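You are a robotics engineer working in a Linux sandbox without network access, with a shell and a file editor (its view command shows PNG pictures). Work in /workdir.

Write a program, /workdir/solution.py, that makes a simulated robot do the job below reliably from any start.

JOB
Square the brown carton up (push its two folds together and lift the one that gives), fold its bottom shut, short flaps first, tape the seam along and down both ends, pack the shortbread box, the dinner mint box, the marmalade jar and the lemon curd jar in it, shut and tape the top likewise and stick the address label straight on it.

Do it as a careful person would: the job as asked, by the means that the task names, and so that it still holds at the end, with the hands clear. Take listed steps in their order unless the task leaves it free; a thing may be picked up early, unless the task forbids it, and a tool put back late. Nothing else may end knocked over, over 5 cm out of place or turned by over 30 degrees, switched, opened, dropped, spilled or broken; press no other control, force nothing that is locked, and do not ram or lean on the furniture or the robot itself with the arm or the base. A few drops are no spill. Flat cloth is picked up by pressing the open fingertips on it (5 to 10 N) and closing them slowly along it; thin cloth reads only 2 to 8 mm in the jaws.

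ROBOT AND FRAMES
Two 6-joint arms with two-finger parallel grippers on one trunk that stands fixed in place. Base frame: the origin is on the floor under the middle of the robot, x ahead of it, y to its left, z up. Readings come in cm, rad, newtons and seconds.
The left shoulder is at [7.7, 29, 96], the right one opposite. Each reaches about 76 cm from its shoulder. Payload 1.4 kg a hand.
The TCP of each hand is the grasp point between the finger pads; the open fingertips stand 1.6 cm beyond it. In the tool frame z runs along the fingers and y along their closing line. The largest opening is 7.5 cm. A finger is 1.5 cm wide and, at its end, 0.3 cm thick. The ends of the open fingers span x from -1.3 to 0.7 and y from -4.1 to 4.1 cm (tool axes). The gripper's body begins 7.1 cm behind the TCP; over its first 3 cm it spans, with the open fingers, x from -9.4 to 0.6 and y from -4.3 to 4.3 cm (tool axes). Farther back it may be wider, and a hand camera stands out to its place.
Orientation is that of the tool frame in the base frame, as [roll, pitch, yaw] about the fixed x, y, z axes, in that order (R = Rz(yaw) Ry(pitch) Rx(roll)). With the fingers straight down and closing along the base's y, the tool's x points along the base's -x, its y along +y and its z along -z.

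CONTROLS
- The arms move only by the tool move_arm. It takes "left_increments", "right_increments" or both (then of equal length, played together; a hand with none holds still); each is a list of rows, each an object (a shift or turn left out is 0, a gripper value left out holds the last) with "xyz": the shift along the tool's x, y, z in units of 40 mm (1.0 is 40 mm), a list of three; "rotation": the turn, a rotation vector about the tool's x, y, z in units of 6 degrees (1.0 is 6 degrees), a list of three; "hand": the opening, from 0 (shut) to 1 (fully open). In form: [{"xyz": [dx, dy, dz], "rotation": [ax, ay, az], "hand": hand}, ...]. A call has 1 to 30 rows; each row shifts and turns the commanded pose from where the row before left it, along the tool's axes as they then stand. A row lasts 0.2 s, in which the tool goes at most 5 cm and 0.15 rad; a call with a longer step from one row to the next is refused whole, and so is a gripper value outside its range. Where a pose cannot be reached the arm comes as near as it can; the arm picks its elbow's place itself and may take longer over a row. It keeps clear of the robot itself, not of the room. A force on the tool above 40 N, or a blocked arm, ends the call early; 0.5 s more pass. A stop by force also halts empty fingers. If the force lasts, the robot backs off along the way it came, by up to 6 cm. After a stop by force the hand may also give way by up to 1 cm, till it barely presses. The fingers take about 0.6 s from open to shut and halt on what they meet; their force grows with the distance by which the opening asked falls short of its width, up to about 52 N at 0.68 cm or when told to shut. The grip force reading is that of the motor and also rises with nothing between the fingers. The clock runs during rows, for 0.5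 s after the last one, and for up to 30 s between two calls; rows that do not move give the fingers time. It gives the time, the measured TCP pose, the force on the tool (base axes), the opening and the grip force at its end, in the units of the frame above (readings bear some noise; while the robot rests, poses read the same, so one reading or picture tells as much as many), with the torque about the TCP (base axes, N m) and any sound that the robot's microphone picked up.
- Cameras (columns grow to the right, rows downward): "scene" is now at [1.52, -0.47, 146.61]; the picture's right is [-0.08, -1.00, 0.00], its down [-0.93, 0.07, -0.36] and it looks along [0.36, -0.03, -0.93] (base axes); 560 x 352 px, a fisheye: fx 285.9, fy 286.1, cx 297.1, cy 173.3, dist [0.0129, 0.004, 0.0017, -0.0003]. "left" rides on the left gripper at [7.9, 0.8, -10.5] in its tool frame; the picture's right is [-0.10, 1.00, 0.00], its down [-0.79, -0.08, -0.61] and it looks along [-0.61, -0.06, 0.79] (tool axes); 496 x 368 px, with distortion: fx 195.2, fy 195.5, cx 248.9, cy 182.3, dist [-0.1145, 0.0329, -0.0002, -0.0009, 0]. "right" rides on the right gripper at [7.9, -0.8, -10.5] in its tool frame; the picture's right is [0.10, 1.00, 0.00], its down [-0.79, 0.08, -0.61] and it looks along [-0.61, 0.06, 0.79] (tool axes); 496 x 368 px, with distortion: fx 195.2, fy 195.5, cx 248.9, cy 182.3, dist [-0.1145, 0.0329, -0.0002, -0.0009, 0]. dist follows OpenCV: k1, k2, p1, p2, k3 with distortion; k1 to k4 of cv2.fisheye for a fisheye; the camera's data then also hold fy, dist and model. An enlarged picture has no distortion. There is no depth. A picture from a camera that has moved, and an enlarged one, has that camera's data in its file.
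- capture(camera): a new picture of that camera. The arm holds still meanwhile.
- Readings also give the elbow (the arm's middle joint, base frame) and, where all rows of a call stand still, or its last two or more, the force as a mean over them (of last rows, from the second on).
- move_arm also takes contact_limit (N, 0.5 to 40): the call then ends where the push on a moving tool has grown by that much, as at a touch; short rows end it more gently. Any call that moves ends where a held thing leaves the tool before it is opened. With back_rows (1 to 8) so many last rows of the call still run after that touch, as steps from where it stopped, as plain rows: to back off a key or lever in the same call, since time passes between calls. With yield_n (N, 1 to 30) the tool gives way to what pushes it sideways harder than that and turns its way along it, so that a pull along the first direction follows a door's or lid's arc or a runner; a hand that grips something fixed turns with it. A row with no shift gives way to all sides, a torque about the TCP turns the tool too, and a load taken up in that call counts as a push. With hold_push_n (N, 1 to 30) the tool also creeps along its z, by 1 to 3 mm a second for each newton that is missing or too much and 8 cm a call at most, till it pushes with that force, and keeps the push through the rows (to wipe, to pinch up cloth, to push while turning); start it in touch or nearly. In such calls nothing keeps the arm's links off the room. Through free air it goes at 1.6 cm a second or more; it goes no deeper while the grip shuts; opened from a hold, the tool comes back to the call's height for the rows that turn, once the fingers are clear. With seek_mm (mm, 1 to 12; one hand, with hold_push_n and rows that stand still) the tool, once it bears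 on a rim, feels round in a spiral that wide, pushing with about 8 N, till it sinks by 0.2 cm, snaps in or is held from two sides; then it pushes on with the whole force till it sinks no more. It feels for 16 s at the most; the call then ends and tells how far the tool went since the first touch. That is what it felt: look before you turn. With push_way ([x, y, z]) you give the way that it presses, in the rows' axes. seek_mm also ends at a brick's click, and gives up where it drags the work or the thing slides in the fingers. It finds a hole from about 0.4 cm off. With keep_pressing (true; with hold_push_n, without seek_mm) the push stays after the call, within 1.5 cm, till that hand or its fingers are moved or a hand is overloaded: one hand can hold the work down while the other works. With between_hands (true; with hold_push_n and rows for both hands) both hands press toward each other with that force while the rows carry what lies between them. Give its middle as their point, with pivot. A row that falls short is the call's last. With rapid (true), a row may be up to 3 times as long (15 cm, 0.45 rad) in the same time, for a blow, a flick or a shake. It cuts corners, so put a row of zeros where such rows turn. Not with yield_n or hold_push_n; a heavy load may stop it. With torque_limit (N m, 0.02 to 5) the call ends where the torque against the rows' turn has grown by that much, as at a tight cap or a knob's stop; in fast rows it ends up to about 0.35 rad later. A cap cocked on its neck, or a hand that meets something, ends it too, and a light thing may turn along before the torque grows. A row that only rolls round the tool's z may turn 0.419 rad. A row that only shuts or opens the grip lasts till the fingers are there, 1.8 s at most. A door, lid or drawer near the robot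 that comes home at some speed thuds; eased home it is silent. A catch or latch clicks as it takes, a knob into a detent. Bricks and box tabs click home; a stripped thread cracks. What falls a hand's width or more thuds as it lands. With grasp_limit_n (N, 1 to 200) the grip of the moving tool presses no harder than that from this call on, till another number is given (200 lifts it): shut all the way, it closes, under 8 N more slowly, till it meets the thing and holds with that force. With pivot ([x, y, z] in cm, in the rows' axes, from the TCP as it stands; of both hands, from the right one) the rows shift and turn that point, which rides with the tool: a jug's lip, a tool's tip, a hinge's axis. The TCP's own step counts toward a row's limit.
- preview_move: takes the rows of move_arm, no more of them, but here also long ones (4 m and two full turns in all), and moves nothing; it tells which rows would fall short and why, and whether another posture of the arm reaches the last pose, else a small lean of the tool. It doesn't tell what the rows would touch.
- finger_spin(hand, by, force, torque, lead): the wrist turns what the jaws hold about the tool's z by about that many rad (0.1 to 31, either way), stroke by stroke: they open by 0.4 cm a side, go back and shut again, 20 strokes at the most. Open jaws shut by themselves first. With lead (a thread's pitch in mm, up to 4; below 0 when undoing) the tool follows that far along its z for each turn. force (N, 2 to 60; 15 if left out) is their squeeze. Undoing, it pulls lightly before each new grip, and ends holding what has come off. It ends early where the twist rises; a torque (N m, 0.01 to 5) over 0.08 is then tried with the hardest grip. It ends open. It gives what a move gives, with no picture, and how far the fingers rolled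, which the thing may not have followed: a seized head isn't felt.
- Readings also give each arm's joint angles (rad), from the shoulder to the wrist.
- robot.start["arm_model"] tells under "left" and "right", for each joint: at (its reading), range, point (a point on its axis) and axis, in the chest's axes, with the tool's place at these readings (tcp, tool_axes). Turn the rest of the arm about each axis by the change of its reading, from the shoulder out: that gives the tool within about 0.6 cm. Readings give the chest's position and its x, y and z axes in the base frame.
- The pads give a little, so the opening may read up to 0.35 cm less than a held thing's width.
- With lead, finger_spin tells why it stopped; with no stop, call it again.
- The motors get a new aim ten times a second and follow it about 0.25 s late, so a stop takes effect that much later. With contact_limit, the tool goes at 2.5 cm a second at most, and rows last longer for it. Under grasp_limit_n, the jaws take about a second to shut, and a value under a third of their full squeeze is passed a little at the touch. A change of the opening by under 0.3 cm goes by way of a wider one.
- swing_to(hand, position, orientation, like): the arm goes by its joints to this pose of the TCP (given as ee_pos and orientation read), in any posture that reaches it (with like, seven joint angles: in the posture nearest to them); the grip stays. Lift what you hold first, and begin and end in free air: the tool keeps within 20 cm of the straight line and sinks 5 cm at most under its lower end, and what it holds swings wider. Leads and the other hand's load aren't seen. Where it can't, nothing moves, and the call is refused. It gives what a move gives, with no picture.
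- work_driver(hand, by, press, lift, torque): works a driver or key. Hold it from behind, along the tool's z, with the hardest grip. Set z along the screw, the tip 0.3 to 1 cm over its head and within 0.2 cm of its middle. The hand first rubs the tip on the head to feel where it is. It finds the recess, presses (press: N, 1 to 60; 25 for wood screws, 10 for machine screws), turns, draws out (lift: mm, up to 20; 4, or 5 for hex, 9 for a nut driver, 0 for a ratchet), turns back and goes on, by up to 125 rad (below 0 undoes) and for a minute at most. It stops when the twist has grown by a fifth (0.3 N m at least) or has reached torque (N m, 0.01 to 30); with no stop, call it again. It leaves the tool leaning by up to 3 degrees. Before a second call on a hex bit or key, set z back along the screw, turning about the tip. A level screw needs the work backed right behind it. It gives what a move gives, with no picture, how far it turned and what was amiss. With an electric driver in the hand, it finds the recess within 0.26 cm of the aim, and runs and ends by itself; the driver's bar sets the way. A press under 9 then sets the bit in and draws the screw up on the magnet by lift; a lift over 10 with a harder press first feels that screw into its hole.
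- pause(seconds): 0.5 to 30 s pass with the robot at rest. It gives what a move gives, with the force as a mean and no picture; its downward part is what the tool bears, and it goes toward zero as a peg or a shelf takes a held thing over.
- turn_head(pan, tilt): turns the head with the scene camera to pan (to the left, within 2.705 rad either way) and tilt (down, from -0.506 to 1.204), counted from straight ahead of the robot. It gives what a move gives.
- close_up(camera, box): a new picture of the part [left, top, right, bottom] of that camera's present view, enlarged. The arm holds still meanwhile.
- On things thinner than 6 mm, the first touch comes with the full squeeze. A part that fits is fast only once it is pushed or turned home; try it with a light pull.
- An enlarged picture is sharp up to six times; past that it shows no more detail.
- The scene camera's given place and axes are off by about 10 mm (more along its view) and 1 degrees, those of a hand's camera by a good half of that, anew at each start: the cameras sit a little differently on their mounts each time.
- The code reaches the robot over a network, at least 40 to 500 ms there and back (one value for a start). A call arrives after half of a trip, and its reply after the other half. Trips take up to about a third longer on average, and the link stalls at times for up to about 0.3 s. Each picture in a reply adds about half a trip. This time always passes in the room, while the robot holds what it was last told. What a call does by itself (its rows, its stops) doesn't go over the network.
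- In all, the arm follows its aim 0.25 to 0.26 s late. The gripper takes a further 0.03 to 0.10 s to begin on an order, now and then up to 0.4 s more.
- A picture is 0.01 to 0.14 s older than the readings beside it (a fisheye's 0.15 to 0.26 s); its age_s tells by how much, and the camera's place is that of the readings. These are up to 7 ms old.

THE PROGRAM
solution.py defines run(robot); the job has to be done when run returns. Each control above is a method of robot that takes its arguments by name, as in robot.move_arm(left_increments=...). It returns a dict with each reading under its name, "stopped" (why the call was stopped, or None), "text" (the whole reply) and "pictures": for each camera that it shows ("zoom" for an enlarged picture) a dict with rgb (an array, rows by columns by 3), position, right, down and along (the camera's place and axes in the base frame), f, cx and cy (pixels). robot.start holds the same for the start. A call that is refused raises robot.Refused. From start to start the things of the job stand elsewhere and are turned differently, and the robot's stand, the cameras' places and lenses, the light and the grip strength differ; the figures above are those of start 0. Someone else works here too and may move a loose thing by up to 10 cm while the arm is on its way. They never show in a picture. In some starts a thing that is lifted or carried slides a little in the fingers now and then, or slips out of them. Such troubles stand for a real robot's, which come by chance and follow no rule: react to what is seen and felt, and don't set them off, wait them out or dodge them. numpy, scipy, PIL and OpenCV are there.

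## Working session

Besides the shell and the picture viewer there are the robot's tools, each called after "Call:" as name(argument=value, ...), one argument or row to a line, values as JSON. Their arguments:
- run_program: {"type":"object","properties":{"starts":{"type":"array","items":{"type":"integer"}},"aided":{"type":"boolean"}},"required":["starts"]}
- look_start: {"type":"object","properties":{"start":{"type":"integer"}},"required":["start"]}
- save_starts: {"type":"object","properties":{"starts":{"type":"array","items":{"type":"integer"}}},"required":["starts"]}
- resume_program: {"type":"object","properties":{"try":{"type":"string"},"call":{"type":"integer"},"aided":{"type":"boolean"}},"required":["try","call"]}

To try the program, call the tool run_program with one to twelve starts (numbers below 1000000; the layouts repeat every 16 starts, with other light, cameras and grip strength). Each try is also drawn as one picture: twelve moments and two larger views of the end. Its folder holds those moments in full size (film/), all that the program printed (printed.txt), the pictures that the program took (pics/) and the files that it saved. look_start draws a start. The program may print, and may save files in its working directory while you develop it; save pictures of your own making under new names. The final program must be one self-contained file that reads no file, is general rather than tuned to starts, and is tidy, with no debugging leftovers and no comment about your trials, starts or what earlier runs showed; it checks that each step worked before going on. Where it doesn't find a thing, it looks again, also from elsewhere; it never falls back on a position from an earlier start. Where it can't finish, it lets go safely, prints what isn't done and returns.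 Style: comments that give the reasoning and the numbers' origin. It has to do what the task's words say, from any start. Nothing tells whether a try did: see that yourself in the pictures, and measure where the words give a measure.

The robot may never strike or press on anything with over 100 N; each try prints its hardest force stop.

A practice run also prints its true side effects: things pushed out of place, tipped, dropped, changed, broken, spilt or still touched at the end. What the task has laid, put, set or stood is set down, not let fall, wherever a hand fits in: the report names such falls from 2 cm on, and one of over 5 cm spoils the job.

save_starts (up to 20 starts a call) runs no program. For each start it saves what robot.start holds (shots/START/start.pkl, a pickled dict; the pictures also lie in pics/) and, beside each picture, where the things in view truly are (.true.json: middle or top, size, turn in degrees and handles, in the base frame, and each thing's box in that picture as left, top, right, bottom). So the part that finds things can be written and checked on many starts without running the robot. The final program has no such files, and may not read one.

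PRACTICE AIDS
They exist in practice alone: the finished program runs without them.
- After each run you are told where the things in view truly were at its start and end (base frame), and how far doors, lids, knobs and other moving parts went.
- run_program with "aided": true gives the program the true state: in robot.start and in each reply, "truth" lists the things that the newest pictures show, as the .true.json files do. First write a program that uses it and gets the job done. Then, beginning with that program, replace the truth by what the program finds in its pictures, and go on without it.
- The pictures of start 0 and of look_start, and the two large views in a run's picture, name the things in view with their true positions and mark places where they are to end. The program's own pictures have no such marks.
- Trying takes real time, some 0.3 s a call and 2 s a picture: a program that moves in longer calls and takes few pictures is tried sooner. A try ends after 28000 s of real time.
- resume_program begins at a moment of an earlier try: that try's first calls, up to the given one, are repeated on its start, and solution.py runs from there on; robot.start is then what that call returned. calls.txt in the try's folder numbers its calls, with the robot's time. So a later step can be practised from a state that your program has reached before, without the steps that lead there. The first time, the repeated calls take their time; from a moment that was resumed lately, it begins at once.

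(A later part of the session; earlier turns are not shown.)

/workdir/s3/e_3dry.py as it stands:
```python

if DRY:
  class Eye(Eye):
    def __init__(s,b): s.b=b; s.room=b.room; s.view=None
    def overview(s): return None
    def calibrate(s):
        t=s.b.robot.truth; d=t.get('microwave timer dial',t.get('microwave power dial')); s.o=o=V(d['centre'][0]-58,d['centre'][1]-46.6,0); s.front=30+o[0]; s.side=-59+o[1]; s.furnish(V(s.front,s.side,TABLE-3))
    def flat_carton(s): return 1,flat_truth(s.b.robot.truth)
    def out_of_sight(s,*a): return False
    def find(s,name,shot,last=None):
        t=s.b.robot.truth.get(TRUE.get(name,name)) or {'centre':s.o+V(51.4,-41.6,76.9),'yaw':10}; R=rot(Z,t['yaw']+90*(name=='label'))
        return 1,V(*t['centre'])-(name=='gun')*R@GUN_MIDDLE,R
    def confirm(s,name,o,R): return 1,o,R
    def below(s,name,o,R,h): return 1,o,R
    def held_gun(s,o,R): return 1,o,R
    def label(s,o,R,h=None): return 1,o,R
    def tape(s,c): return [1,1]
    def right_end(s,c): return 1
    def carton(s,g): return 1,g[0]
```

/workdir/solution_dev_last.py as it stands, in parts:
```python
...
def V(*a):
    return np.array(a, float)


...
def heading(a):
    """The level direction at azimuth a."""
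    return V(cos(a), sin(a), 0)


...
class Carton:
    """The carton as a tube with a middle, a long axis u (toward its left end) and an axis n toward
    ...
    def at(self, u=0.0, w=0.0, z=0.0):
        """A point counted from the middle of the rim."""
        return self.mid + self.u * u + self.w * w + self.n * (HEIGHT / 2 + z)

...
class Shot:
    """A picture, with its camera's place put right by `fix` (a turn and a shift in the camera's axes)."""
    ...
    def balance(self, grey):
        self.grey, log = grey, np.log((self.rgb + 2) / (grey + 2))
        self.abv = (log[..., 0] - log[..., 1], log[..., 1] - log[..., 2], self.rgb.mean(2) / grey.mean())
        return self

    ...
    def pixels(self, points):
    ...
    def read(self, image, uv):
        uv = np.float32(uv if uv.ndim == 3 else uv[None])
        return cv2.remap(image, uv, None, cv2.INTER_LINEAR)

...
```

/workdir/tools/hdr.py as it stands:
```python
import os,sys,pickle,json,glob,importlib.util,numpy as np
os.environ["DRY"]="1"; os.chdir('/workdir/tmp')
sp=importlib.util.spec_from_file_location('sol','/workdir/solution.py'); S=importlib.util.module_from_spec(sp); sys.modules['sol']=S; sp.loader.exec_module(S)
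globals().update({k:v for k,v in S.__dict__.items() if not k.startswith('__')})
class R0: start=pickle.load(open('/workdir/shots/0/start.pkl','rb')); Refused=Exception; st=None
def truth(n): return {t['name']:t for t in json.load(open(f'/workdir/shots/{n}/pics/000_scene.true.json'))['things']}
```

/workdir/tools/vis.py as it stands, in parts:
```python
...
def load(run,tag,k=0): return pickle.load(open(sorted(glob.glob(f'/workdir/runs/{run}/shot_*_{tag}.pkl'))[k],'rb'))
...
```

```bash
cd /workdir && grep -n "^class Shot" -A70 final.py; grep -n "    def close_up" -A24 final.py; cat s3/dev.py | head -90
```

```text
633:class Shot:
634-    """A picture, with its camera's place put right by `fix` (a turn and a shift in the camera's axes)."""
635-
636-    def __init__(self, pic, fix=(I3, ZERO)):
637-        self.pic, axes = pic, np.column_stack([pic['right'], pic['down'], pic['along']])
638-        self.at, self.axes = pic['position'] + axes @ fix[1], axes @ fix[0]
639-        self.f = pic['f']
640-        self.rgb = cv2.GaussianBlur(np.float32(pic['rgb']), (0, 0), 0.8 if 'dist' in pic else 1.3)
641-        self.masks = {}
642-
643-    def balance(self, grey):
644-        self.grey, log = grey, np.log((self.rgb + 2) / (grey + 2))
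645-        self.abv = (log[..., 0] - log[..., 1], log[..., 1] - log[..., 2], self.rgb.mean(2) / grey.mean())
646-        return self
647-
648-    def mask(self, colour):
649-        if colour not in self.masks:
650-            self.masks[colour] = cv2.GaussianBlur(np.float32(COLOURS[colour](*self.abv)), (0, 0), 0.7)
651-        return self.masks[colour]
652-
653-    def flat(self, points):
654-        d = (points - self.at) @ self.axes
655-        return d[..., :2] / np.maximum(d[..., 2:], 0.5)
656-
657-    def pixels(self, points):
658-        pic, xy = self.pic, self.flat(points)
659-        r = norm(xy, axis=-1, keepdims=True) + 1e-9
660-        if pic.get('model') == 'fisheye':
661-            t = np.arctan(r)
662-            xy = xy * t / r * np.polyval(np.r_[pic['dist'][::-1], 1], t * t)
663-        elif 'dist' in pic:
664-            xy = xy * np.polyval(np.r_[pic['dist'][1::-1], 1], np.minimum(r * r, 3))
665-        return xy * (self.f, pic.get('fy', self.f)) + (pic['cx'], pic['cy'])
666-
667-    def inside(self, uv, margin=3):
668-        return np.all((uv > margin) & (uv < V(*self.rgb.shape[1::-1]) - 1 - margin), axis=-1)
669-
670-    def read(self, image, uv):
671-        uv = np.float32(uv if uv.ndim == 3 else uv[None])
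672-        return cv2.remap(image, uv, None, cv2.INTER_LINEAR)
673-
674-    def colours(self, points):
675-        uv = self.pixels(points.reshape(-1, 3))
676-        return self.read(self.rgb, uv[self.inside(uv)])[0]
677-
678-    def bluest(self, points):
679-        """The table's colour: that of the bluest eighth of these points."""
680-        rgb = self.colours(points)
681-        blueness = (rgb[:, 2] + 10) / (rgb[:, 0] + 10)
682-        return np.median(rgb[blueness >= np.quantile(blueness, 7 / 8)], 0)
683-
684-    def share(self, colour, points):
685-        """How much of these points has a colour."""
686-        return float(self.read(self.mask(colour), self.pixels(points)).mean())
687-
688-    def silhouette(self, pieces):
689-        drawn = np.zeros(self.rgb.shape[:2], np.uint8)
690-        for p in pieces:
691-            cv2.fillConvexPoly(drawn, cv2.convexHull(np.int32(self.pixels(p).clip(-3e3, 3e3).round())), 1)
692-        return drawn
693-
694-    def hidden(self, points, balls=None, blocks=()):
695-        """Which points lie behind spheres or blocks."""
696-        rays = points - self.at
697-        far = norm(rays, axis=1, keepdims=True)
698-        rays, covered = rays / far, np.zeros(len(points), bool)
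699-        if balls is not None:
700-            d = balls[:, :3] - self.at
701-            along = rays @ d.T
702-            covered |= np.any((along > 0) & (along < far + balls[:, 3])
703-                              & (np.sum(d * d, 1) - along ** 2 < balls[:, 3] ** 2), axis=1)
869:    def close_up(self, at, size):
870-        """An enlarged picture, `size` cm across, round a point."""
871-        view = self.view
872-        half = size / 2 / norm(at - view.at) * view.f
873-        mid = np.clip(view.pixels(at), half, V(*view.rgb.shape[1::-1]) - half)
874-        box = [int(k) for k in np.r_[mid - half, mid + half]]
875-        shot = Shot(self.b.robot.close_up(camera='scene', box=box)['pictures']['zoom'], self.fix)
876-        return shot.balance(view.grey)
877-
878-    def from_hand(self, hand):
879-        """A hand camera's picture, its colours set by the table in it."""
880-        shot = Shot(self.b.robot.capture(camera=hand)['pictures'][hand], self.mounts[hand])
881-        return shot.balance(shot.bluest(self.table_points(TABLE, 2)) * self.view.grey / self.blue)
882-
883-    def table_points(self, z, step):
884-        """A grid over the table, up to the leaflet."""
885-        x, y = np.meshgrid(self.front + np.arange(0, 50, step), self.side + np.arange(0, 100, step))
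886-        return np.dstack([x, y, np.full(x.shape, z)])
887-
888-    def cover(self, shot, *but):
889-        """A test for points that the robot hides, or any thing whose name does not begin as in `but`."""
890-        balls = np.vstack([spheres(h, self.b.joints(h), self.b.gap(h)) for h in SIDE]) + (0, 0, 0, 0.6)
891-        balls = balls[norm(balls[:, :3] - shot.at, axis=1) > balls[:, 3] + 3]
892-        blocks = [k for name, k in self.room.blocks.items() if not name.startswith(but + ('table', 'wall', 'deck'))]
893-        deck = (DECK[0] - Z, I3, DECK[2] + V(1.4, 1.4, 1))


# ---------------------------------------------------------------- dev only
import pickle, builtins, glob, time, os, json
np.set_printoptions(precision=1,suppress=True,linewidth=220,legacy='1.25')
_LOG=None; DRY=bool(os.environ.get('DRY'))
def note(*a):
    global _LOG
    if _LOG is None: _LOG=open('log.txt','w')
    builtins.print(*[round(x,2) if isinstance(x,float) else x for x in a],file=_LOG,flush=True)
class Count:
    def __init__(s,r): s._r=r; s.calls=0; s.start=r.start; s.Refused=r.Refused; s.truth={t['name']:t for t in r.start.get('truth',[])}; s.now=dict(s.truth); s.shots=[]
    def __getattr__(s,k):
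        if k.startswith('_'): raise AttributeError(k)
        f=getattr(s._r,k)
        def g(**a):
            s.calls+=1; r=f(**a)
            if 'truth' in r: s.now={t['name']:t for t in r['truth']}; s.truth.update(s.now)
            if r.get('stopped'): note('STOP',s.calls,r['stopped'][:80],[r[h+'_finger_gap'] for h in SIDE])
            if k=='move_arm' and max(norm(r[h+'_force']) for h in SIDE)>27: note('  force',s.calls,[V(*r[h+'_force']).round() for h in SIDE])
            if r.get('heard'): note('  heard',s.calls,r['heard'])
            for l in r.get('text','').split('\n')*(k!='preview_move'):
                if 'short by' in l or 'out of reach' in l: note('  !!',s.calls,l[:250])
            return r
        return g
def _dump(o): return {k:(('obj',type(x).__name__,_dump(x)) if type(x).__module__==__name__ and not isinstance(x,Count) and k!='b' else _plain(x)) for k,x in o.__dict__.items() if k not in('robot','b','room','eye','masks')}
def _plain(x): return x
def _load(o,d):
    for k,x in d.items():
        if isinstance(x,tuple) and len(x)==3 and isinstance(x[0],str) and x[0]=='obj': v=globals()[x[1]].__new__(globals()[x[1]]); _load(v,x[2]); x=v
        o.__dict__[k]=x
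def save(j,name):
    r=j.b.robot; pickle.dump((r.calls,r.truth,r.now,_dump(j),_dump(j.b),_dump(j.eye),j.room.blocks),open(f'ck_{name}.pkl','wb')); note('== ckpt',name,'call',r.calls,'t',j.b.last['time'])
def restore(robot,run,name):
    n,tr,now,dj,db,de,bl=pickle.load(open(glob.glob(f'/workdir/runs/{run}*/ck_{name}.pkl')[0],'rb'))
    r=Count(robot); r.calls=n; r.truth=tr; r.now=now
    if os.environ.get('DRY'): robot.st=dict(db['last'])
    r.start=db['last']; Eye.mount=lambda s,h:None; j=Job(r); _load(j,dj); _load(j.b,db); _load(j.eye,de); j.room.blocks=bl; return j
def state(b):
    t=b.robot.now; g=lambda k:t.get('brown carton '+k,{}).get('now',np.nan); c=t.get('brown carton',{})
    return f"| C{c.get('centre')} y{c.get('yaw')} t{c.get('tilt')} wall {g('left wall'):.0f} bot "+' '.join(f"{g(k+' bottom flap'):.0f}" for k in('left','right','front','back'))+' top '+' '.join(f"{g(k+' top flap'):.0f}" for k in('left','right','front','back'))
def whois(b,h,q,gap,**k):
    s=spheres(h,q,gap,b.load[h]); best=[]
    for n in b.room.blocks:
        if n.startswith(tuple(k.get('ignore',()))): continue
        r=Room(); r.blocks={n:b.room.blocks[n]}; d=r.gauge(k.get('touch',()))(s); best.append((round(d.min(),1),n,int(d.argmin())))
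    o=OTHER[h]; t=spheres(o,k.get('other',b.joints(o)),b.gap(o),b.load[o]); d=norm(s[:,None,:3]-t[:,:3],axis=2)-t[:,3]-s[:,3:]
    best.append((round(d.min(),1),'arm',int(np.unravel_index(d.argmin(),d.shape)[0])))
    return sorted(best,key=lambda x:x[0])[:2]
def dproject(c,P):
    d=np.atleast_2d(P)-c['position']; x,y,z=d@c['right'],d@c['down'],d@c['along']; k=c.get('dist')
    r=np.hypot(x,y)+1e-12; t=np.arctan2(r,z); s=t*(1+k[0]*t**2+k[1]*t**4+k[2]*t**6+k[3]*t**8)/r
    return np.column_stack([c['cx']+c['f']*x*s,c['cy']+c['fy']*y*s])[0]
if DRY:
    def expect(ok,why):
        if not ok: note('  (dry)',why)
    def pressing(h,q,*a,**k): return q
def flat_truth(T):
    w=T['brown carton inside']; n=-heading(w['yaw']+90); u=cross(n,Z); return Carton(V(*w['top'][:2],TABLE+.68)-4.5*n-8.5*u,u,n,2.)
def carton_truth(T,g):
    nm={'left':'brown carton left wall','right':'brown carton right wall','A':'brown carton','B':'brown carton back wall'}
    P={k:V(*T[n]['centre']) for k,n in nm.items() if n in T}
    a=T.get(nm['left'],T.get(nm['right'],{})).get('now',180-T.get(nm['B'],{}).get('now',90))
    def make(v): return g.turned(rot(Z,v[2]),g.mid+V(v[0],v[1],v[3])).but(angle=a if not g.taped else 90.)
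    def f(v):
        c=make(v); W=[c.wall(k)[0]+c.out(k)*.17 for k in PANELS]
        return np.concatenate([min((w-p for w in (W[:2] if k in SIDE else W[2:])),key=norm) for k,p in P.items()]+[v*.003])
    r=least_squares(f,np.zeros(4)); c=make(r.x); end='top' if g.taped else 'bottom'; c.flaps=dict(c.flaps)
    for k in PANELS:
        h=c.flap(k,0)[0]; cand=[t for n,t in T.items() if end+' flap' in n and norm(V(*t['pivot'])-h)<3]
        if cand: c.flaps[k]=cand[0]['now']
    return c,len(P),np.abs(r.fun).max()
def gun_truth(T,R0):
    t=T.get('red tape gun')
    if t is None or 'handles' not in t: return None
    c=V(*t['centre']); hd=V(*t['handles'][0])-c
    def f(v):
        R=rmat(v)@R0; e=heading(t['yaw']); hz=np.abs(R[2])@V(30.7,12.5,5.8)
        return np.r_[(R@V(-9.34,-1.7,0)-hd)/.05,(np.degrees(np.arccos(np.clip(R[2,2],-1,1)))-t['tilt'])/.3,cross(e,R[:,0])[2]/(.005*np.hypot(*R[:2,0])+1e-3),(hz-np.diff(t['foot_top_z']))/.1,v*.1]
    r=least_squares(f,np.zeros(3)); R=rmat(r.x)@R0
    return c-R@GUN_MIDDLE,R,np.abs(r.fun).max()

def keep(e,tag,shot):
    r=e.b.robot
    if not DRY: pickle.dump((shot.pic,r.now,{k:v for k,v in e.b.last.items() if k not in('pictures','truth')},e.room.blocks),open(f'shot_{r.calls:03d}_{tag}.pkl','wb'))
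def told_carton(j,found):
    q,c=found; s=f'  see#{j.b.robot.calls} {q:.2f} {c.mid} {azimuth(c.u):.0f} n{c.n[2]:.0f} a{c.angle:.0f} {[round(x) for x in c.flaps.values()]}'
    try:
        t=carton_truth(j.b.robot.now,c); s+=f' | err {c.mid-t[0].mid} {azimuth(c.u)-azimuth(t[0].u):.0f} a{t[0].angle:.0f} {[round(x) for x in t[0].flaps.values()]} res {t[2]:.1f}'
    except Exception: pass
```

```bash
cd /workdir && cat tmp/tp.py; echo ------; cat tmp/rend.py; echo -----; grep -n "def tape_right_end" -A70 s3/g_2tape.py; grep -n "def taped" -A24 s3/e_2eye.py; grep -n "def tape\|right_end" s3/e_3dry.py; cat tools/mk3.sh; grep -n "held_gun\|gun#" s3/dev.py s3/e_2eye.py
```

```text
exec(open('/workdir/tools/hdr.py').read())
import re
for run in sorted(glob.glob('/workdir/runs/080_start*')+glob.glob('/workdir/runs/077_start*')):
    L=open(run+'/log.txt',errors='ignore').read().split('\n')
    try: ck=pickle.load(open(run+'/ck_0.pkl','rb'))
    except Exception: continue
    de=ck[5]; fix=de['fix']; grey=de['view'][2]['grey']
    for i,l in enumerate(L):
        if l.startswith('tape '):
            m=re.match(r'\s*see#(\d+) \S+ \[\s*(\S+)\s+(\S+)\s+(\S+)\s*\] (\S+)',L[i-1])
            if not m: continue
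            n=int(m[1]); mid=V(float(m[2]),float(m[3]),float(m[4])); c=Carton(mid,heading(float(m[5])),Z)
            pic=pickle.load(open(f'{run}/shot_{n+1:03d}_zoom.pkl','rb'))[0]
            s=Shot(pic,fix).balance(grey); tint=np.float32(s.abv[0]+s.abv[1])
            def rel(run):
                f=lambda ws: np.array([s.read(tint,s.pixels(np.array([c.at(u,w,z) for w in ws]))).mean() for u,z in run])
                return f((-1,0,1))-np.maximum(f((-5,-4.5)),f((4.5,5)))
            a=rel([(u,.7) for u in range(-11,12)]); e=rel([(12.35,-z) for z in (.5,1,1.5,2,2.5,3,3.5,4,4.5,5,6)])
            print(run[-11:],n,l[5:15],'seam %.2f %.2f'%(a.min(),np.median(a)),'end',' '.join('%d'%(100*x) for x in e))
------
import os,sys,pickle,importlib.util,numpy as np,glob,re
os.chdir('/workdir/tmp')
sp=importlib.util.spec_from_file_location('sol','/workdir/solution.py'); S=importlib.util.module_from_spec(sp); sys.modules['sol']=S; sp.loader.exec_module(S)
globals().update({k:v for k,v in S.__dict__.items() if not k.startswith('__')})
class R0: start=pickle.load(open('/workdir/shots/0/start.pkl','rb')); Refused=Exception; st=None
for run in sorted(glob.glob('/workdir/runs/081_start*')):
    L=open(run+'/log.txt',errors='ignore').read().split('\n'); j=restore(R0(),os.path.basename(run),0); e=j.eye
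    for i,l in enumerate(L):
        if l.startswith('end picture'):
            m=[re.match(r'\s*see#(\d+) \S+ \[\s*(\S+)\s+(\S+)\s+(\S+)\s*\] (\S+)',x) for x in L[i-6:i]]; m=[x for x in m if x][-1]
            c=Carton(V(float(m[2]),float(m[3]),float(m[4])),heading(float(m[5])),Z,flaps=dict(SHUT),taped=float(m[4])<82)
            pic,tr,last,bl=pickle.load(open(f'{run}/shot_{int(l.split()[-1]):03d}_hand.pkl','rb')); j.b.last=last; j.room.blocks=bl
            s=Shot(pic,e.mounts['right']); s.balance(s.bluest(e.table_points(TABLE, 2)) * e.view.grey / e.blue); e.from_hand=lambda h:s
            tint=np.float32(s.abv[0]+s.abv[1]); r=[(-12.35,-z/2) for z in range(2,7)]
            def d(c,r):
                a,b=(s.read(tint,s.pixels(np.array([[c.at(u,w,z) for w in ws] for u,z in r]))).mean(1) for ws in ((-1,0,1),(-5,-4.5,4.5,5))); return int(100*np.median(a-b))
            z=Shot(pickle.load(open(f'{run}/shot_{int(m[1])+1:03d}_zoom.pkl','rb'))[0],e.fix).balance(e.view.grey); e.close_up=lambda *a:z
            print(run[-2:],l[12:],e.right_end(c),[d(c.but(mid=c.mid+c.w*a),r) for a in (-2,-1,0,1,2)],'bare',None if c.taped else e.right_end(c.but(mid=c.mid-Z*9)),np.round(e.tape(c),2))
-----
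151:    def tape_right_end(self):
152-        """Up the right end and along the first third of the seam. Returns whether the tape stuck to the end."""
153-        u = self.c.u
154-        self.sounds = ''
155-        self.roll((-17, -1, 110), (-16.5, -5, 110), look=True)
156-        self.roll((-15, -5, 110), look=True)
157-        # At the roller the arm gives 1 to 1.5 cm for each newton, so the push is only raised once
158-        # it is in touch, and is let off before each edge.
159-        self.roll((-ON_END, -5, 110, u * 2))
160-        self.bear(u, self.c.at(-ON_END))
161-        self.roll((-ON_END, -5, 110, u * 5.5), (-ON_END, -3, 108, u * 5.5 + Z), (-ON_END, -1.2, 103, u * 5.5 + Z))
162-        # Should the tape snap down here, a new strip begins where the roller is.
163-        stuck, self.sounds = 'rip' in self.sounds.split('snap')[-1], ''
164-        self.roll((-ON_END - 0.2, -0.8, 103), (-ON_END, ON_TOP + 0.3, 90), (-10.6, ON_TOP + 0.6, 78), look=True)
165-        self.roll((-10.4, ON_TOP, 78, -Z * 2))
166-        self.bear(Z, self.c.at(z=ON_TOP))
167-        self.roll((-10.4, ON_TOP, 78, -Z * 6.5), (-8, ON_TOP, 78, u - Z * 8), (-3, ON_TOP, 80, u - Z * 8), look=True)
168-        return stuck
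169-
170-    def tape_left_end(self):
171-        """The rest of the seam, down the left end, and off. Returns whether the strip stayed whole up to that end."""
172-        b, u = self.b, self.c.u
173-        # Down the end the handle is kept low, so that the blade stays off the card, but it has to
174-        # pass over the left elbow.
175-        for low in range(43, 58, 3):
176-            over = [(11, ON_TOP + 0.3, 64), (ON_END, ON_TOP + 0.3, low + 10), (ON_END + 0.4, -0.9, low)]
177-            down = [(ON_END, -1, low, -u * 5.5), (ON_END, -4.2, low, -u * 5.5 - Z)]
178-            if b.allowed('right', [self.taping_pose(k[0] + 0.5, *k[1:]) for k in over + down]):
179-                break
180-        self.roll((3, ON_TOP, 78, u - Z * 8))
181-        self.roll((8, ON_TOP, 72, u - Z * 7), (10.8, ON_TOP, 66, -Z * 6))
182-        self.roll(*over, look=True)
183-        for further in (0.7, 1.5):
184-            # A roller that is still up on the edge would be pushed back along the top.
185-            if self.held('right')[0][2] > self.c.at(z=0.4)[2]:
186-                self.roll((ON_END + further, 1, low), (ON_END + further, -0.9, low), look=True)
187-        self.roll((ON_END, -1, low, -u * 2))
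188-        self.bear(u, self.c.at(ON_END))
189-        whole = 'snap' not in self.sounds
190-        self.roll(*down)
191-        for lean in range(low + 7, 90, 7):
192-            self.roll((ON_END, -4.2, lean, -u * 5))
193-            if 'snap' in str(b.last.get('heard')):
194-                break
195-        else:
196-            expect(False, 'the tape was not cut')
197-        self.roll((ON_END + 1.5, -4, lean), (ON_END + 3, -2, 70), (ON_END + 3, 7, 85), speed=12)
198-        return whole
199-
200-    def right_end_taped(self):
201-        """That end faces away from the head, so the right hand looks at it, if it has room to."""
202-        c, share = self.c, 1.0
203-        way = rot(Z, -45) @ c.u
204-        with suppress(Failed):
205-            self.b.travel({'right': reach('right', c.at(-LENGTH / 2 - CARD, 0, 10) - way * 10, camera_out(way, 40))})
206-            share = self.eye.right_end(c)
207-        self.rest()
208-        return share > 0.5
209-
210-    def tape(self):
211-        """Roll one strip up the right end, along the seam and down the left end. The tape sticks
212-        where the roller presses with over 3 N, and the blade cuts it where it meets the card."""
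213-        b = self.b
214-        self.to_work(3)
215-        self.rest()
216-        self.take_gun(True)
217-        b.travel({'right': self.taping_pose(-19, 2, 110)})
218-        self.see_held_gun()
219-        self.shut_flaps()
220-        self.see_carton(still=True)
221-        stuck = self.tape_right_end()
201:    def taped(self, shot, c, run):
202-        """The share of a run of points (u, z) on the carton that has tape. By the light, the tape's
203-        a + b is 0.2 to 0.7 higher than that of the card beside it."""
204-        tint = np.float32(shot.abv[0] + shot.abv[1])
205-        strip, *card = (shot.read(tint, shot.pixels(np.array([[c.at(u, w, z) for w in ws] for u, z in run]))).mean(1)
206-                        for ws in ((-1, 0, 1), (-5, -4.5), (4.5, 5)))
207-        return np.mean(strip - np.maximum(*card) > 0.11)
208-
209-    def tape(self, c):
210-        """How much of the seam, and of the top 3 cm of the left end, is taped."""
211-        shot = self.close_up(c.at(), 44)
212-        return (self.taped(shot, c, [(u, 0.7) for u in range(-11, 12)]),
213-                self.taped(shot, c, [(LENGTH / 2 + CARD, -z / 2) for z in range(1, 7)]))
214-
215-    def right_end(self, c):
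216-        """The same for the right end, from the right hand. Its camera's aim is in doubt by 2 cm there."""
217-        shot = self.from_hand('right')
218-        run = [(-LENGTH / 2 - CARD, -z / 2) for z in range(2, 7)]
219-        return max(self.taped(shot, c.but(mid=c.mid + c.w * aside), run) for aside in (-2, -1, 0, 1, 2))
220-
221-    def flat_carton(self):
222-        """It lies with its creases roughly along x, so a search from there finds it."""
223-        return self.carton([Carton(next(self.spots(self.overview(), 'card', TABLE + 1, 27, 'box')), Y, -X, 2.0)])
224-
225-    def fit_carton(self, shot, c, far, turns):
17:    def tape(s,c): return [1,1]
18:    def right_end(s,c): return 1
#!/bin/bash
cd /workdir; cat s3/a_geom.py s3/b_kin.py s3/c_motion.py s3/d_things.py s3/dev.py s3/e_1see.py s3/e_2eye.py s3/e_3dry.py s3/f_job.py s3/g_*.py s3/run.py 2>/dev/null > solution.py; python3 -m py_compile solution.py
s3/e_2eye.py:185:    def held_gun(self, roller, R):
```

```bash
cd /workdir && awk '/== ckpt 4/,/== ckpt 5/' runs/081_start53/log.txt | cut -c1-230 | head -70; grep -c . runs/081_start53/log.txt; grep "== ckpt" runs/081_start53/log.txt
```

```text
== ckpt 4 call 116 t 243.4
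work 3.0 60 3.0 -0.39
  gun hover 0.94 [ 0.  0. -0.]
gun gap 2.2
   gun 0.88 moved [-0.2  0.5  0.4] [ 4. -1.  1.] err [ 0.   0.3 -0.1]
shut [-2.4 -4.1  1.3] [ 6.3 -0.2 -7.8] -250.08 | C[32.7, -21.3, 87.6] y-56.0 t90 wall 89 bot 90 90 86 90 top 1 nan 1 nan
  see#127 0.94 [ 40.3 -16.7  87. ] 124 n1 a89 [90, 90, 90, 90] | err [ 0.3 -0.1 -0.6] 0 a89 [90, 90, 90, 86] res 0.0
roll 128 [-16.5  -5.  110. ] [-16.5  -0.1  -5. ]
   gun 0.84 moved [ 0.3 -0.2 -0.4] [-1. -0. -0.] err [ 0.5 -0.2 -0.5]
roll 130 [-15  -5 110] [-15.1  -0.2  -5.1]
   gun 0.83 moved [ 0.  -0.  -0.1] [-0.  0.  0.] err [ 0.5 -0.1 -0.4]
roll 132 [-13.6  -5.  110. ] [-13.5  -0.1  -4.9]
  heard 133 rip
roll 133 [-13.6  -1.2 103. ] [-13.    0.2  -0.7]
roll 134 [-10.6   2.2  78. ] [-11.3   0.7   3. ]
   gun 0.81 moved [-0.2  0.4 -0.9] [-0. -0. -0.] err [ 0.4 -0.  -0.3]
roll 136 [-10.4   1.6  78. ] [-10.7   0.3   2. ]
  heard 137 rip, rip
roll 137 [-3.   1.6 80. ] [-2.7 -0.1  1.2]
   gun 0.73 moved [0.2 0.3 0.4] [ 1. -0. -2.] err [ 0.2  0.9 -0.4]
  preview every row is in reach
  heard 143 rip
roll 143 [ 3.   1.6 78. ] [3.2 0.2 1.8]
  heard 144 rip, rip
roll 144 [10.8  1.6 66. ] [ 9.9 -0.2  1.7]
roll 145 [14.  -0.9 43. ] [14.4  0.3 -1. ]
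   gun 0.77 moved [ 0.7 -0.   0.7] [-4. -2.  3.] err [0.1 0.1 0.2]
roll 147 [13.6 -1.  43. ] [13.7  0.  -0.9]
  heard 148 snap, rip, rip
roll 148 [13.6 -4.2 43. ] [13.1 -0.5 -4. ]
  heard 149 snap
roll 149 [13.6 -4.2 50. ] [13.1 -0.1 -4. ]
roll 150 [16.6  7.  85. ] [16.8  0.4  7.1]
   gun 0.95 moved [ 0.5  0.3 -1.7] [ 3.  4. -2.] err [ 0.3 -0.1  0. ]
  laid [-0.2  0.1  0. ] [-0.1 -0.2 -0.4]
  see#161 0.85 [ 40.7 -16.8  87.2] 126 n1 a89 [90, 86, 91, 90] | err [ 0.3 -0.2 -0.4] -0 a89 [90, 90, 90, 90] res 0.0
tape 0.96 0.33 True True
end picture 164
AGAIN tape the tape does not go down both ends
  see#167 0.85 [ 40.7 -16.8  87.2] 126 n1 a89 [90, 84, 91, 91] | err [ 0.3 -0.2 -0.4] -0 a89 [90, 90, 90, 90] res 0.0
work 3.0 60 3.0 2.01
  gun hover 0.94 [ 0.  0. -0.]
gun gap 2.17
   gun 0.87 moved [-0.6  0.4  0.3] [ 3. -0.  2.] err [ 0.2  0.2 -0.3]
shut [-2.5 -3.6  0.8] [ 6.1  0.1 -7.9] -252.11 | C[33.3, -21.7, 87.6] y-54.0 t90 wall 89 bot 90 90 90 90 top 1 nan 2 nan
  see#184 0.86 [ 40.7 -16.9  87.1] 126 n1 a89 [90, 90, 90, 90] | err [ 0.3 -0.2 -0.5] -0 a89 [90, 90, 90, 90] res 0.0
roll 185 [-16.5  -5.  110. ] [-16.3  -0.1  -5.2]
   gun 0.83 moved [ 0.2 -0.2 -0.3] [-1. -0. -0.] err [ 0.6 -0.1 -0.4]
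roll 187 [-15  -5 110] [-15.1  -0.   -5.2]
   gun 0.82 moved [ 0.  -0.1 -0.1] [-0.  0. -0.] err [ 0.5 -0.2 -0.5]
roll 189 [-13.6  -5.  110. ] [-13.6  -0.   -4.9]
  heard 190 rip, rip
roll 190 [-13.6  -1.2 103. ] [-13.2   0.   -0.9]
roll 191 [-10.6   2.2  78. ] [-10.9   0.2   2.5]
   gun 0.79 moved [ 0.   0.2 -0.7] [-1. -1. -0.] err [ 0.9 -0.1 -0.2]
roll 193 [-10.4   1.6  78. ] [-10.6   0.1   1.7]
  heard 194 rip, rip, rip
roll 194 [-3.   1.6 80. ] [-3.1  0.1  1.5]
   gun 0.72 moved [ 0.1 -0.1  0.4] [-0. -0. -0.] err [ 0.5  0.1 -0.1]
  preview every row is in reach
  heard 200 rip
roll 200 [ 3.   1.6 78. ] [2.7 0.5 2. ]
  heard 201 rip, rip
roll 201 [10.8  1.6 66. ] [10.2  0.2  2.1]
roll 202 [14.  -0.9 43. ] [14.2 -0.  -1.1]
   gun 0.76 moved [0.6 0.2 0. ] [-2. -0.  3.] err [0.1 0.2 0.3]
roll 204 [13.6 -1.  43. ] [13.7  0.2 -1.1]
  heard 205 rip
roll 205 [13.6 -4.2 43. ] [13.4 -0.1 -4.1]
  heard 206 snap
318
== ckpt 0 call 13 t 2.0
== ckpt 1 call 66 t 113.7
== ckpt 2 call 73 t 135.9
== ckpt 3 call 103 t 221.1
== ckpt 4 call 116 t 243.4
== ckpt 5 call 222 t 489.6
== ckpt 6 call 235 t 561.9
== ckpt 7 call 266 t 640.8
== ckpt 8 call 349 t 803.7
== ckpt 9 call 363 t 836.8
== ckpt 10 call 377 t 869.2
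== ckpt 11 call 413 t 965.3
== ckpt 12 call 463 t 1089.9
== ckpt 13 call 477 t 1112.2
== ckpt 14 call 511 t 1206.1
```

```bash
cd /workdir && sed -i "s#'/workdir/solution.py'#os.environ.get('SOL','/workdir/solution.py')#" tools/hdr.py && cat > tmp/gap.py <<'E'
exec(open('/workdir/tools/hdr.py').read())
import re
from PIL import Image, ImageDraw
tiles=[]
for run in sorted(glob.glob('/workdir/runs/081_start*')+glob.glob('/workdir/runs/080_start*')+glob.glob('/workdir/runs/077_start*')):
    L=open(run+'/log.txt',errors='ignore').read().split('\n')
    try: ck=pickle.load(open(run+'/ck_0.pkl','rb'))
    except Exception: continue
    de=ck[5]; fix=de['fix']; grey=de['view'][2]['grey']
    for i,l in enumerate(L):
        if l.startswith('tape '):
            m=re.match(r'\s*see#(\d+) \S+ \[\s*(\S+)\s+(\S+)\s+(\S+)\s*\] (\S+)',L[i-1])
            if not m: continue
            n=int(m[1]); mid=V(float(m[2]),float(m[3]),float(m[4])); c=Carton(mid,heading(float(m[5])),Z)
            pic=pickle.load(open(f'{run}/shot_{n+1:03d}_zoom.pkl','rb'))[0]
            s=Shot(pic,fix).balance(grey); tint=np.float32(s.abv[0]+s.abv[1])
            def rel(run):
                a,*b=(s.read(tint,s.pixels(np.array([[c.at(u,w,z) for w in ws] for u,z in run]))).mean(1) for ws in ((-1,0,1),(-5,-4.5),(4.5,5)))
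                return a-np.maximum(*b)
            A=rel([(u,.7) for u in np.arange(-13,-8.9,.25)]); B=rel([(u,.7) for u in np.arange(9,12.3,.25)]+[(12.35,z) for z in np.arange(.5,-6,-.25)]); M=rel([(u,.7) for u in np.arange(-9,9,.25)])
            f=lambda a:''.join('#' if x>.11 else '.' for x in a)
            r=[x for x in L[max(0,i-40):i] if re.match(r'roll \d+ \[10.8',x)]; r2=[x for x in L[max(0,i-40):i] if re.match(r'roll \d+ \[-10.4',x)]
            print(run[-11:].replace('_start',' '),'%3d'%n,f(A),int((M<.11).sum()),f(B[:14]),f(B[14:]),r2[-1].split('] ')[-1] if r2 else '',r[-1].split('] ')[-1] if r else '')
E
SOL=/workdir/solution_dev_last.py python3 tmp/gap.py
```

```text
077 26 159 ...############## 0 ############## ########################## [-10.4  -0.3   1.6] [10.1  0.1  1.8]
077 26 323 ..############### 0 ############## ########################## [-10.3  -0.1   1.5] [10.2  0.   1.6]
077 27 158 ################# 0 ############## ########################## [-10.5   0.5   2. ] [10.   0.1  1.9]
077 27 311 ...############## 0 ############## ########################## [-10.5   0.6   1.9] [ 9.9 -0.3  1.5]
077 28 196 ..############### 0 ############## ########################## [-10.1  -0.1   1.6] [10.4 -0.3  1.9]
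077 28 529 ..############### 0 ############## ##.................####### [-10.3  -0.1   1.6] [10.1  0.   1.9]
077 29 171 ...############## 0 ############## ########################## [-11.    0.6   2.4] [ 9.9 -0.1  1.7]
077 29 387 ..############### 0 ############## ########################## [-10.8   0.7   2.2] [ 9.7 -0.4  1.5]
077 31 182 ...############## 0 ############## ########################## [-10.1  -0.2   1.5] [10.2  0.   1.9]
077 31 355 ...############## 0 ############## ########################## [-10.3  -0.5   1.5] [ 9.9 -0.2  1.7]
077 32 178 ..############### 0 ############## ########################## [-10.6   0.2   1.7] [10.  -0.3  1.9]
077 32 389 .....############ 0 ############## ########################## [-10.5   0.2   1.8] [10.2 -0.2  1.8]
077 36 284 ..############### 0 ############## ########################## [-10.7   0.4   2. ] [10.   0.3  1.8]
077 36 467 ..############### 0 ############## ########################## [-10.6   0.5   1.9] [9.9 0.2 1.7]
077 37 162 ...############## 0 ############## ########################## [-10.4   0.3   2.1] [ 9.9 -0.3  1.8]
077 37 372 ..############### 0 ############## ########################## [-10.4   0.4   2. ] [10.3  0.2  2.1]
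080 20 190 ...############## 0 ############## ########################## [-10.7   0.4   2.1] [9.9 0.  1.7]
080 20 340 ..############### 0 ############## ########################## [-10.5  -0.    1.9] [ 9.9 -0.2  1.6]
080 34 160 ################# 0 ############## ########################## [-10.   -0.2   1.8] [10.3 -0.1  2.1]
080 34 344 ..############### 0 ############## ########################## [-10.   -0.8   1.5] [10.3 -0.1  2.1]
080 35 147 ....############# 0 ############## ########################## [-10.    0.2   1.8] [10.4  0.4  2.1]
080 35 332 ..############### 0 ############## ########################## [-10.3   0.3   1.7] [10.3  0.4  2. ]
080 35 382 ..############### 0 ############## ########################## [-10.   -0.1   1.6] [10.2  0.4  2.1]
080 35 432 ...############## 0 ############## ########################## [-10.1  -0.    1.5] [10.2  0.5  2.2]
080 38 191 ......########### 0 ############## ########################## [-10.3  -0.2   1.6] [10.  -0.1  1.9]
080 38 397 ...############## 0 ############## ########################## [-10.4  -0.    1.6] [10.1 -0.6  1.4]
080 39 162 .################ 0 ############## ########################## [-10.3  -0.2   1.5] [10.   0.1  1.9]
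080 39 323 ...############## 0 ############## ########################## [-10.3   0.1   1.5] [10.1  0.4  2. ]
080 40 157 ....############# 0 ############## ########################## [-10.3   0.    1.6] [10.2 -0.1  1.8]
080 40 355 ..############### 0 ############## ########################## [-10.2  -0.4   1.6] [ 9.9 -0.3  1.8]
080 41 193 ###.############# 0 ############## ########################## [-10.5  -0.1   1.5] [10.2 -0.5  1.4]
080 44 182 ################# 0 ############## ########################## [-10.7   0.6   1.9] [ 9.9 -0.   2.1]
080 44 458 ...############## 0 ############## ###................####### [-10.3   0.1   1.9] [10.4 -0.3  1.9]
080 46 172 ################# 0 ############## ########################## [-10.5  -0.    1.6] [10.2 -0.4  1.7]
080 46 331 ...############## 0 #######....... .######################### [-10.3   0.    1.7] [10.2 -0.1  1.7]
080 48 214 ...############## 0 ############## ########################## [-10.4  -0.2   1.9] [10.  -0.4  1.9]
080 49 227 ...############## 0 ############## ########################## [-10.8   0.3   2.1] [10.2 -0.1  2. ]
080 49 450 ..############### 0 ############## ########################## [-10.2   0.1   2.1] [10.1 -1.   1.2]
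080 49 500 ..############### 0 ############## ########################## [-10.4   0.    2.1] [10.1 -0.1  2.3]
080 49 550 ..############### 0 ############## ########################## [-10.7   0.1   2.1] [10.1  0.1  2.4]
081 51 147 ....############# 0 ############## ########################## [-10.5   0.4   1.9] [10.2  0.3  2.1]
081 51 326 ..############### 0 ############## ########################## [-10.5   0.1   1.5] [10.1  0.1  1.7]
081 53 161 ...############## 0 ########...... ...........############### [-10.7   0.3   2. ] [ 9.9 -0.2  1.7]
081 53 218 ...############## 0 ############## ########################## [-10.6   0.1   1.7] [10.2  0.2  2.1]
081 53 459 ...############## 0 ############## ########################## [-10.6   0.2   1.7] [10.1  0.1  2. ]
081 56 164 ...############## 0 ############## ########################## [-10.2  -0.1   1.4] [10.  -0.2  1.6]
081 56 340 ..############### 0 ############## ########################## [-10.2  -0.5   1.4] [ 9.8 -0.3  1.6]
081 57 194 ##..############# 0 ############## ########################## [-10.6   0.1   1.5] [10.2 -0.4  1.4]
081 57 361 .....############ 0 ############## ########################## [-10.6   0.2   1.6] [10.2 -0.5  1.4]
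081 57 414 .....############ 0 ############## ########################## [-10.2  -0.3   1.5] [10.2 -0.   1.9]
081 58 158 ...############## 0 ############## ########################## [-10.2  -0.3   1.5] [10.  -0.1  1.6]
081 58 307 ...############## 0 ############## ########################## [-10.3  -0.1   1.4] [10.4 -0.3  1.5]
081 59 161 ################# 0 ############## ########################## [-10.7   0.2   2. ] [10.1  0.1  1.9]
081 59 319 ..############### 0 ############## ########################## [-10.5   0.3   2. ] [10.2 -0.   1.6]
081 60 255 ..############### 0 ############## ########################## [-10.4  -0.3   1.6] [10.1 -0.1  2. ]
081 60 456 ...############## 0 ############## ########################## [-10.7   0.4   2.3] [10.4 -0.4  1.9]
081 61 203 ....############# 0 ############## ########################## [-10.8   0.6   2.4] [10.2 -0.3  1.9]
081 61 413 ..############### 0 ############## ########################## [-10.6   0.6   2.4] [10.5 -1.   1.5]
081 63 154 ...############## 0 ############## ########################## [-10.1  -0.1   1.6] [10.2  0.1  2. ]
081 63 349 ..############### 0 ############## ########################## [-10.2  -0.1   1.5] [10.2 -0.   1.9]
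081 64 189 ################# 0 ############## ########################## [-10.5   0.    1.6] [10.2  0.   2.1]
081 64 411 ..############### 0 ############## ########################## [-10.    0.2   1.9] [10.5 -0.4  1.9]
081 65 184 ...############## 0 ############## ########################## [-10.9   0.4   2.2] [10.   0.1  2.1]
081 65 350 ..############### 0 ######........ .######################### [-10.6   0.4   2.3] [ 9.9 -0.7  1.1]
```

```bash
cd /workdir && for x in "080_start46 331" "081_start65 350" "077_start28 529" "080_start44 458"; do set -- $x; echo "== $1"; n=$(grep -n "see#$(($2)) " runs/$1/log.txt | tail -1 | cut -d: -f1); sed -n "$((n-22)),$((n+2))p" runs/$1/log.txt | cut -c1-130 | grep -A30 "\[-3\. "; done; grep -h "heard.*snap" runs/08[01]_start*/log.txt runs/077_start*/log.txt | sed 's/.*heard [0-9]* //' | sort | uniq -c; grep -n "snap\|rip" runs/082_start69/calls.txt | head
```

```text
== 080_start46
roll 307 [-3.   1.6 80. ] [-2.7 -0.1  1.5]
   gun 0.71 moved [ 0.  -0.4  0.2] [-1.  1.  1.] err [-0.   0.6 -0.3]
  preview every row is in reach
  heard 313 rip
roll 313 [ 3.   1.6 78. ] [3.4 0.2 1.8]
  heard 314 rip, rip
roll 314 [10.8  1.6 66. ] [10.2 -0.1  1.7]
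roll 315 [14.  -0.9 43. ] [14.6  0.5 -0.8]
   gun 0.77 moved [1.4 0.1 1. ] [-4. -4.  4.] err [0.1 0.4 0.4]
roll 317 [13.6 -1.  43. ] [13.6  0.  -0.9]
  heard 318 snap, rip
roll 318 [13.6 -4.2 43. ] [13.6 -0.3 -4. ]
  heard 319 snap
roll 319 [13.6 -4.2 50. ] [13.6  0.1 -3.9]
roll 320 [16.6  7.  85. ] [17.1  0.5  7.2]
   gun 0.92 moved [-0.7 -0.7 -0.3] [ 7.  2. -4.] err [ 0.1 -0.  -0.2]
  laid [-0.5  0.   0. ] [-0.4  0.1 -0.4]
  see#331 0.93 [ 44.4 -18.3  78.9] 124 n1 a90 [90, 91, 89, 89] | err [-0.  -0.  -0.3] -0 a90 [90, 90, 90, 90] res 0.0
tape 0.96 1.0 True True
== ckpt 12 call 332 t 703.7
== 081_start65
roll 326 [-3.   1.6 80. ] [-2.7 -0.3  1.2]
   gun 0.58 moved [ 1.1 -1.2  0.6] [-2. -1. -1.] err [ 0.3 -0.3 -0. ]
  preview every row is in reach
  heard 332 rip
roll 332 [ 3.   1.6 78. ] [ 3.5 -0.2  1.2]
  heard 333 rip, rip
roll 333 [10.8  1.6 66. ] [ 9.9 -0.7  1.1]
roll 334 [14.  -0.9 43. ] [14.1  0.  -0.9]
   gun 0.71 moved [1.2 0.4 0.9] [-3. -3.  2.] err [0.  0.1 0.3]
roll 336 [13.6 -1.  43. ] [13.3  0.  -0.8]
  heard 337 snap, rip, rip
roll 337 [13.6 -4.2 43. ] [13.4 -0.2 -4. ]
  heard 338 snap
roll 338 [13.6 -4.2 50. ] [13.6  0.1 -4.2]
roll 339 [16.6  7.  85. ] [17.2  0.3  7. ]
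   gun 0.94 moved [-1.3 -1.3 -0.6] [ 6.  2. -3.] err [-0.1  0.   0.2]
  laid [-0.3  0.3  0. ] [-0.3  0.  -0. ]
  see#350 0.94 [37.9 -2.4 78.9] 137 n1 a90 [90, 90, 88, 88] | err [-0.  -0.1 -0.3] -1 a90 [90, 90, 88, 90] res 0.0
tape 0.96 1.0 True True
end picture 353
== 077_start28
roll 503 [-3.   1.6 80. ] [-2.5  0.   1.5]
   gun 0.76 moved [-0.3 -0.3  0.2] [-0.  1.  2.] err [ 0.3  0.1 -0.1]
  preview every row is in reach
  heard 509 rip
roll 509 [ 3.   1.6 78. ] [3.  0.1 1.8]
  heard 510 rip, rip
roll 510 [10.8  1.6 66. ] [10.1  0.   1.9]
roll 511 [14.  -0.9 43. ] [13.8  0.3  1. ]
   gun 0.75 moved [ 1.  -0.4  0.5] [-3. -2.  2.] err [0.1 0.1 0.3]
  heard 513 rip
roll 513 [13.6 -1.  43. ] [12.5  0.5  1.4]
  heard 514 rip
roll 514 [13.6 -4.2 43. ] [ 5.7 -3.9  1.6]
roll 515 [13.6 -4.2 50. ] [ 4.6 -3.8  1.7]
roll 516 [13.6 -4.2 57. ] [ 4.2 -2.6  1.8]
  heard 517 snap, rip
roll 517 [13.6 -4.2 64. ] [ 4.2 -0.6  2. ]
  heard 518 rip, snap
roll 518 [16.6  7.  85. ] [16.7  0.5  7.2]
   gun 0.93 moved [-0.4  0.2 -0.4] [ 4.  1. -2.] err [ 0.2  0.  -0.3]
  laid [-0.1 -0.3  0. ] [-0.1 -0.3 -0.5]
  see#529 0.92 [ 45.3 -22.3  78.8] 119 n1 a90 [90, 91, 96, 89] | err [ 0.   0.  -0.4] -0 a90 [90, 90, 90, 90] res 0.0
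tape [1.0, 6.780299372621812e-06]
== ckpt 12 call 530 t 1381.3
== 080_start44
   gun 0.75 moved [ 1.1 -0.3  0.5] [-3. -2.  2.] err [-0.   0.1  0.1]
roll 438 [14.3 -0.9 43. ] [13.7  0.3  1. ]
   gun 0.73 moved [ 0.   0.  -0.2] [-0.  0.  0.] err [ 0.1 -0.2  0.1]
roll 440 [15.1 -0.9 43. ] [13.7 -0.3  1. ]
   gun 0.73 moved [ 0.1 -0.1 -0. ] [-0. -0. -0.] err [ 0.1 -0.1  0. ]
roll 442 [13.6 -1.  43. ] [12.5  0.1  1.3]
  heard 443 rip
roll 443 [13.6 -4.2 43. ] [ 5.4 -4.1  1.7]
roll 444 [13.6 -4.2 50. ] [ 4.8 -3.7  1.7]
roll 445 [13.6 -4.2 57. ] [ 4.3 -2.6  1.7]
  heard 446 snap, rip
roll 446 [13.6 -4.2 64. ] [ 4.2 -0.8  1.9]
  heard 447 snap
roll 447 [16.6  7.  85. ] [16.7  0.6  7.5]
   gun 0.95 moved [-0.1  0.2 -0.4] [ 4.  1. -2.] err [ 0.1 -0.2  0. ]
  laid [-0.5  0.   0. ] [-0.4  0.2 -0.3]
  see#458 0.93 [ 44.8 -22.8  78.9] 119 n1 a90 [90, 83, 90, 89] | err [-0.  -0.2 -0.3] 0 a90 [90, 90, 90, 90] res 0.0
tape 1.0 0.0 True True
AGAIN tape the tape does not go down both ends
      2 rip, snap
      3 rip, snap, rip
      3 rip, snap, rip, rip
      1 rip, snap, rip, snap, rip, snap, rip
     57 snap
      3 snap, rip
      3 snap, rip, rip
      4 snap, rip, snap
      5 snap, rip, snap, rip, snap
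```

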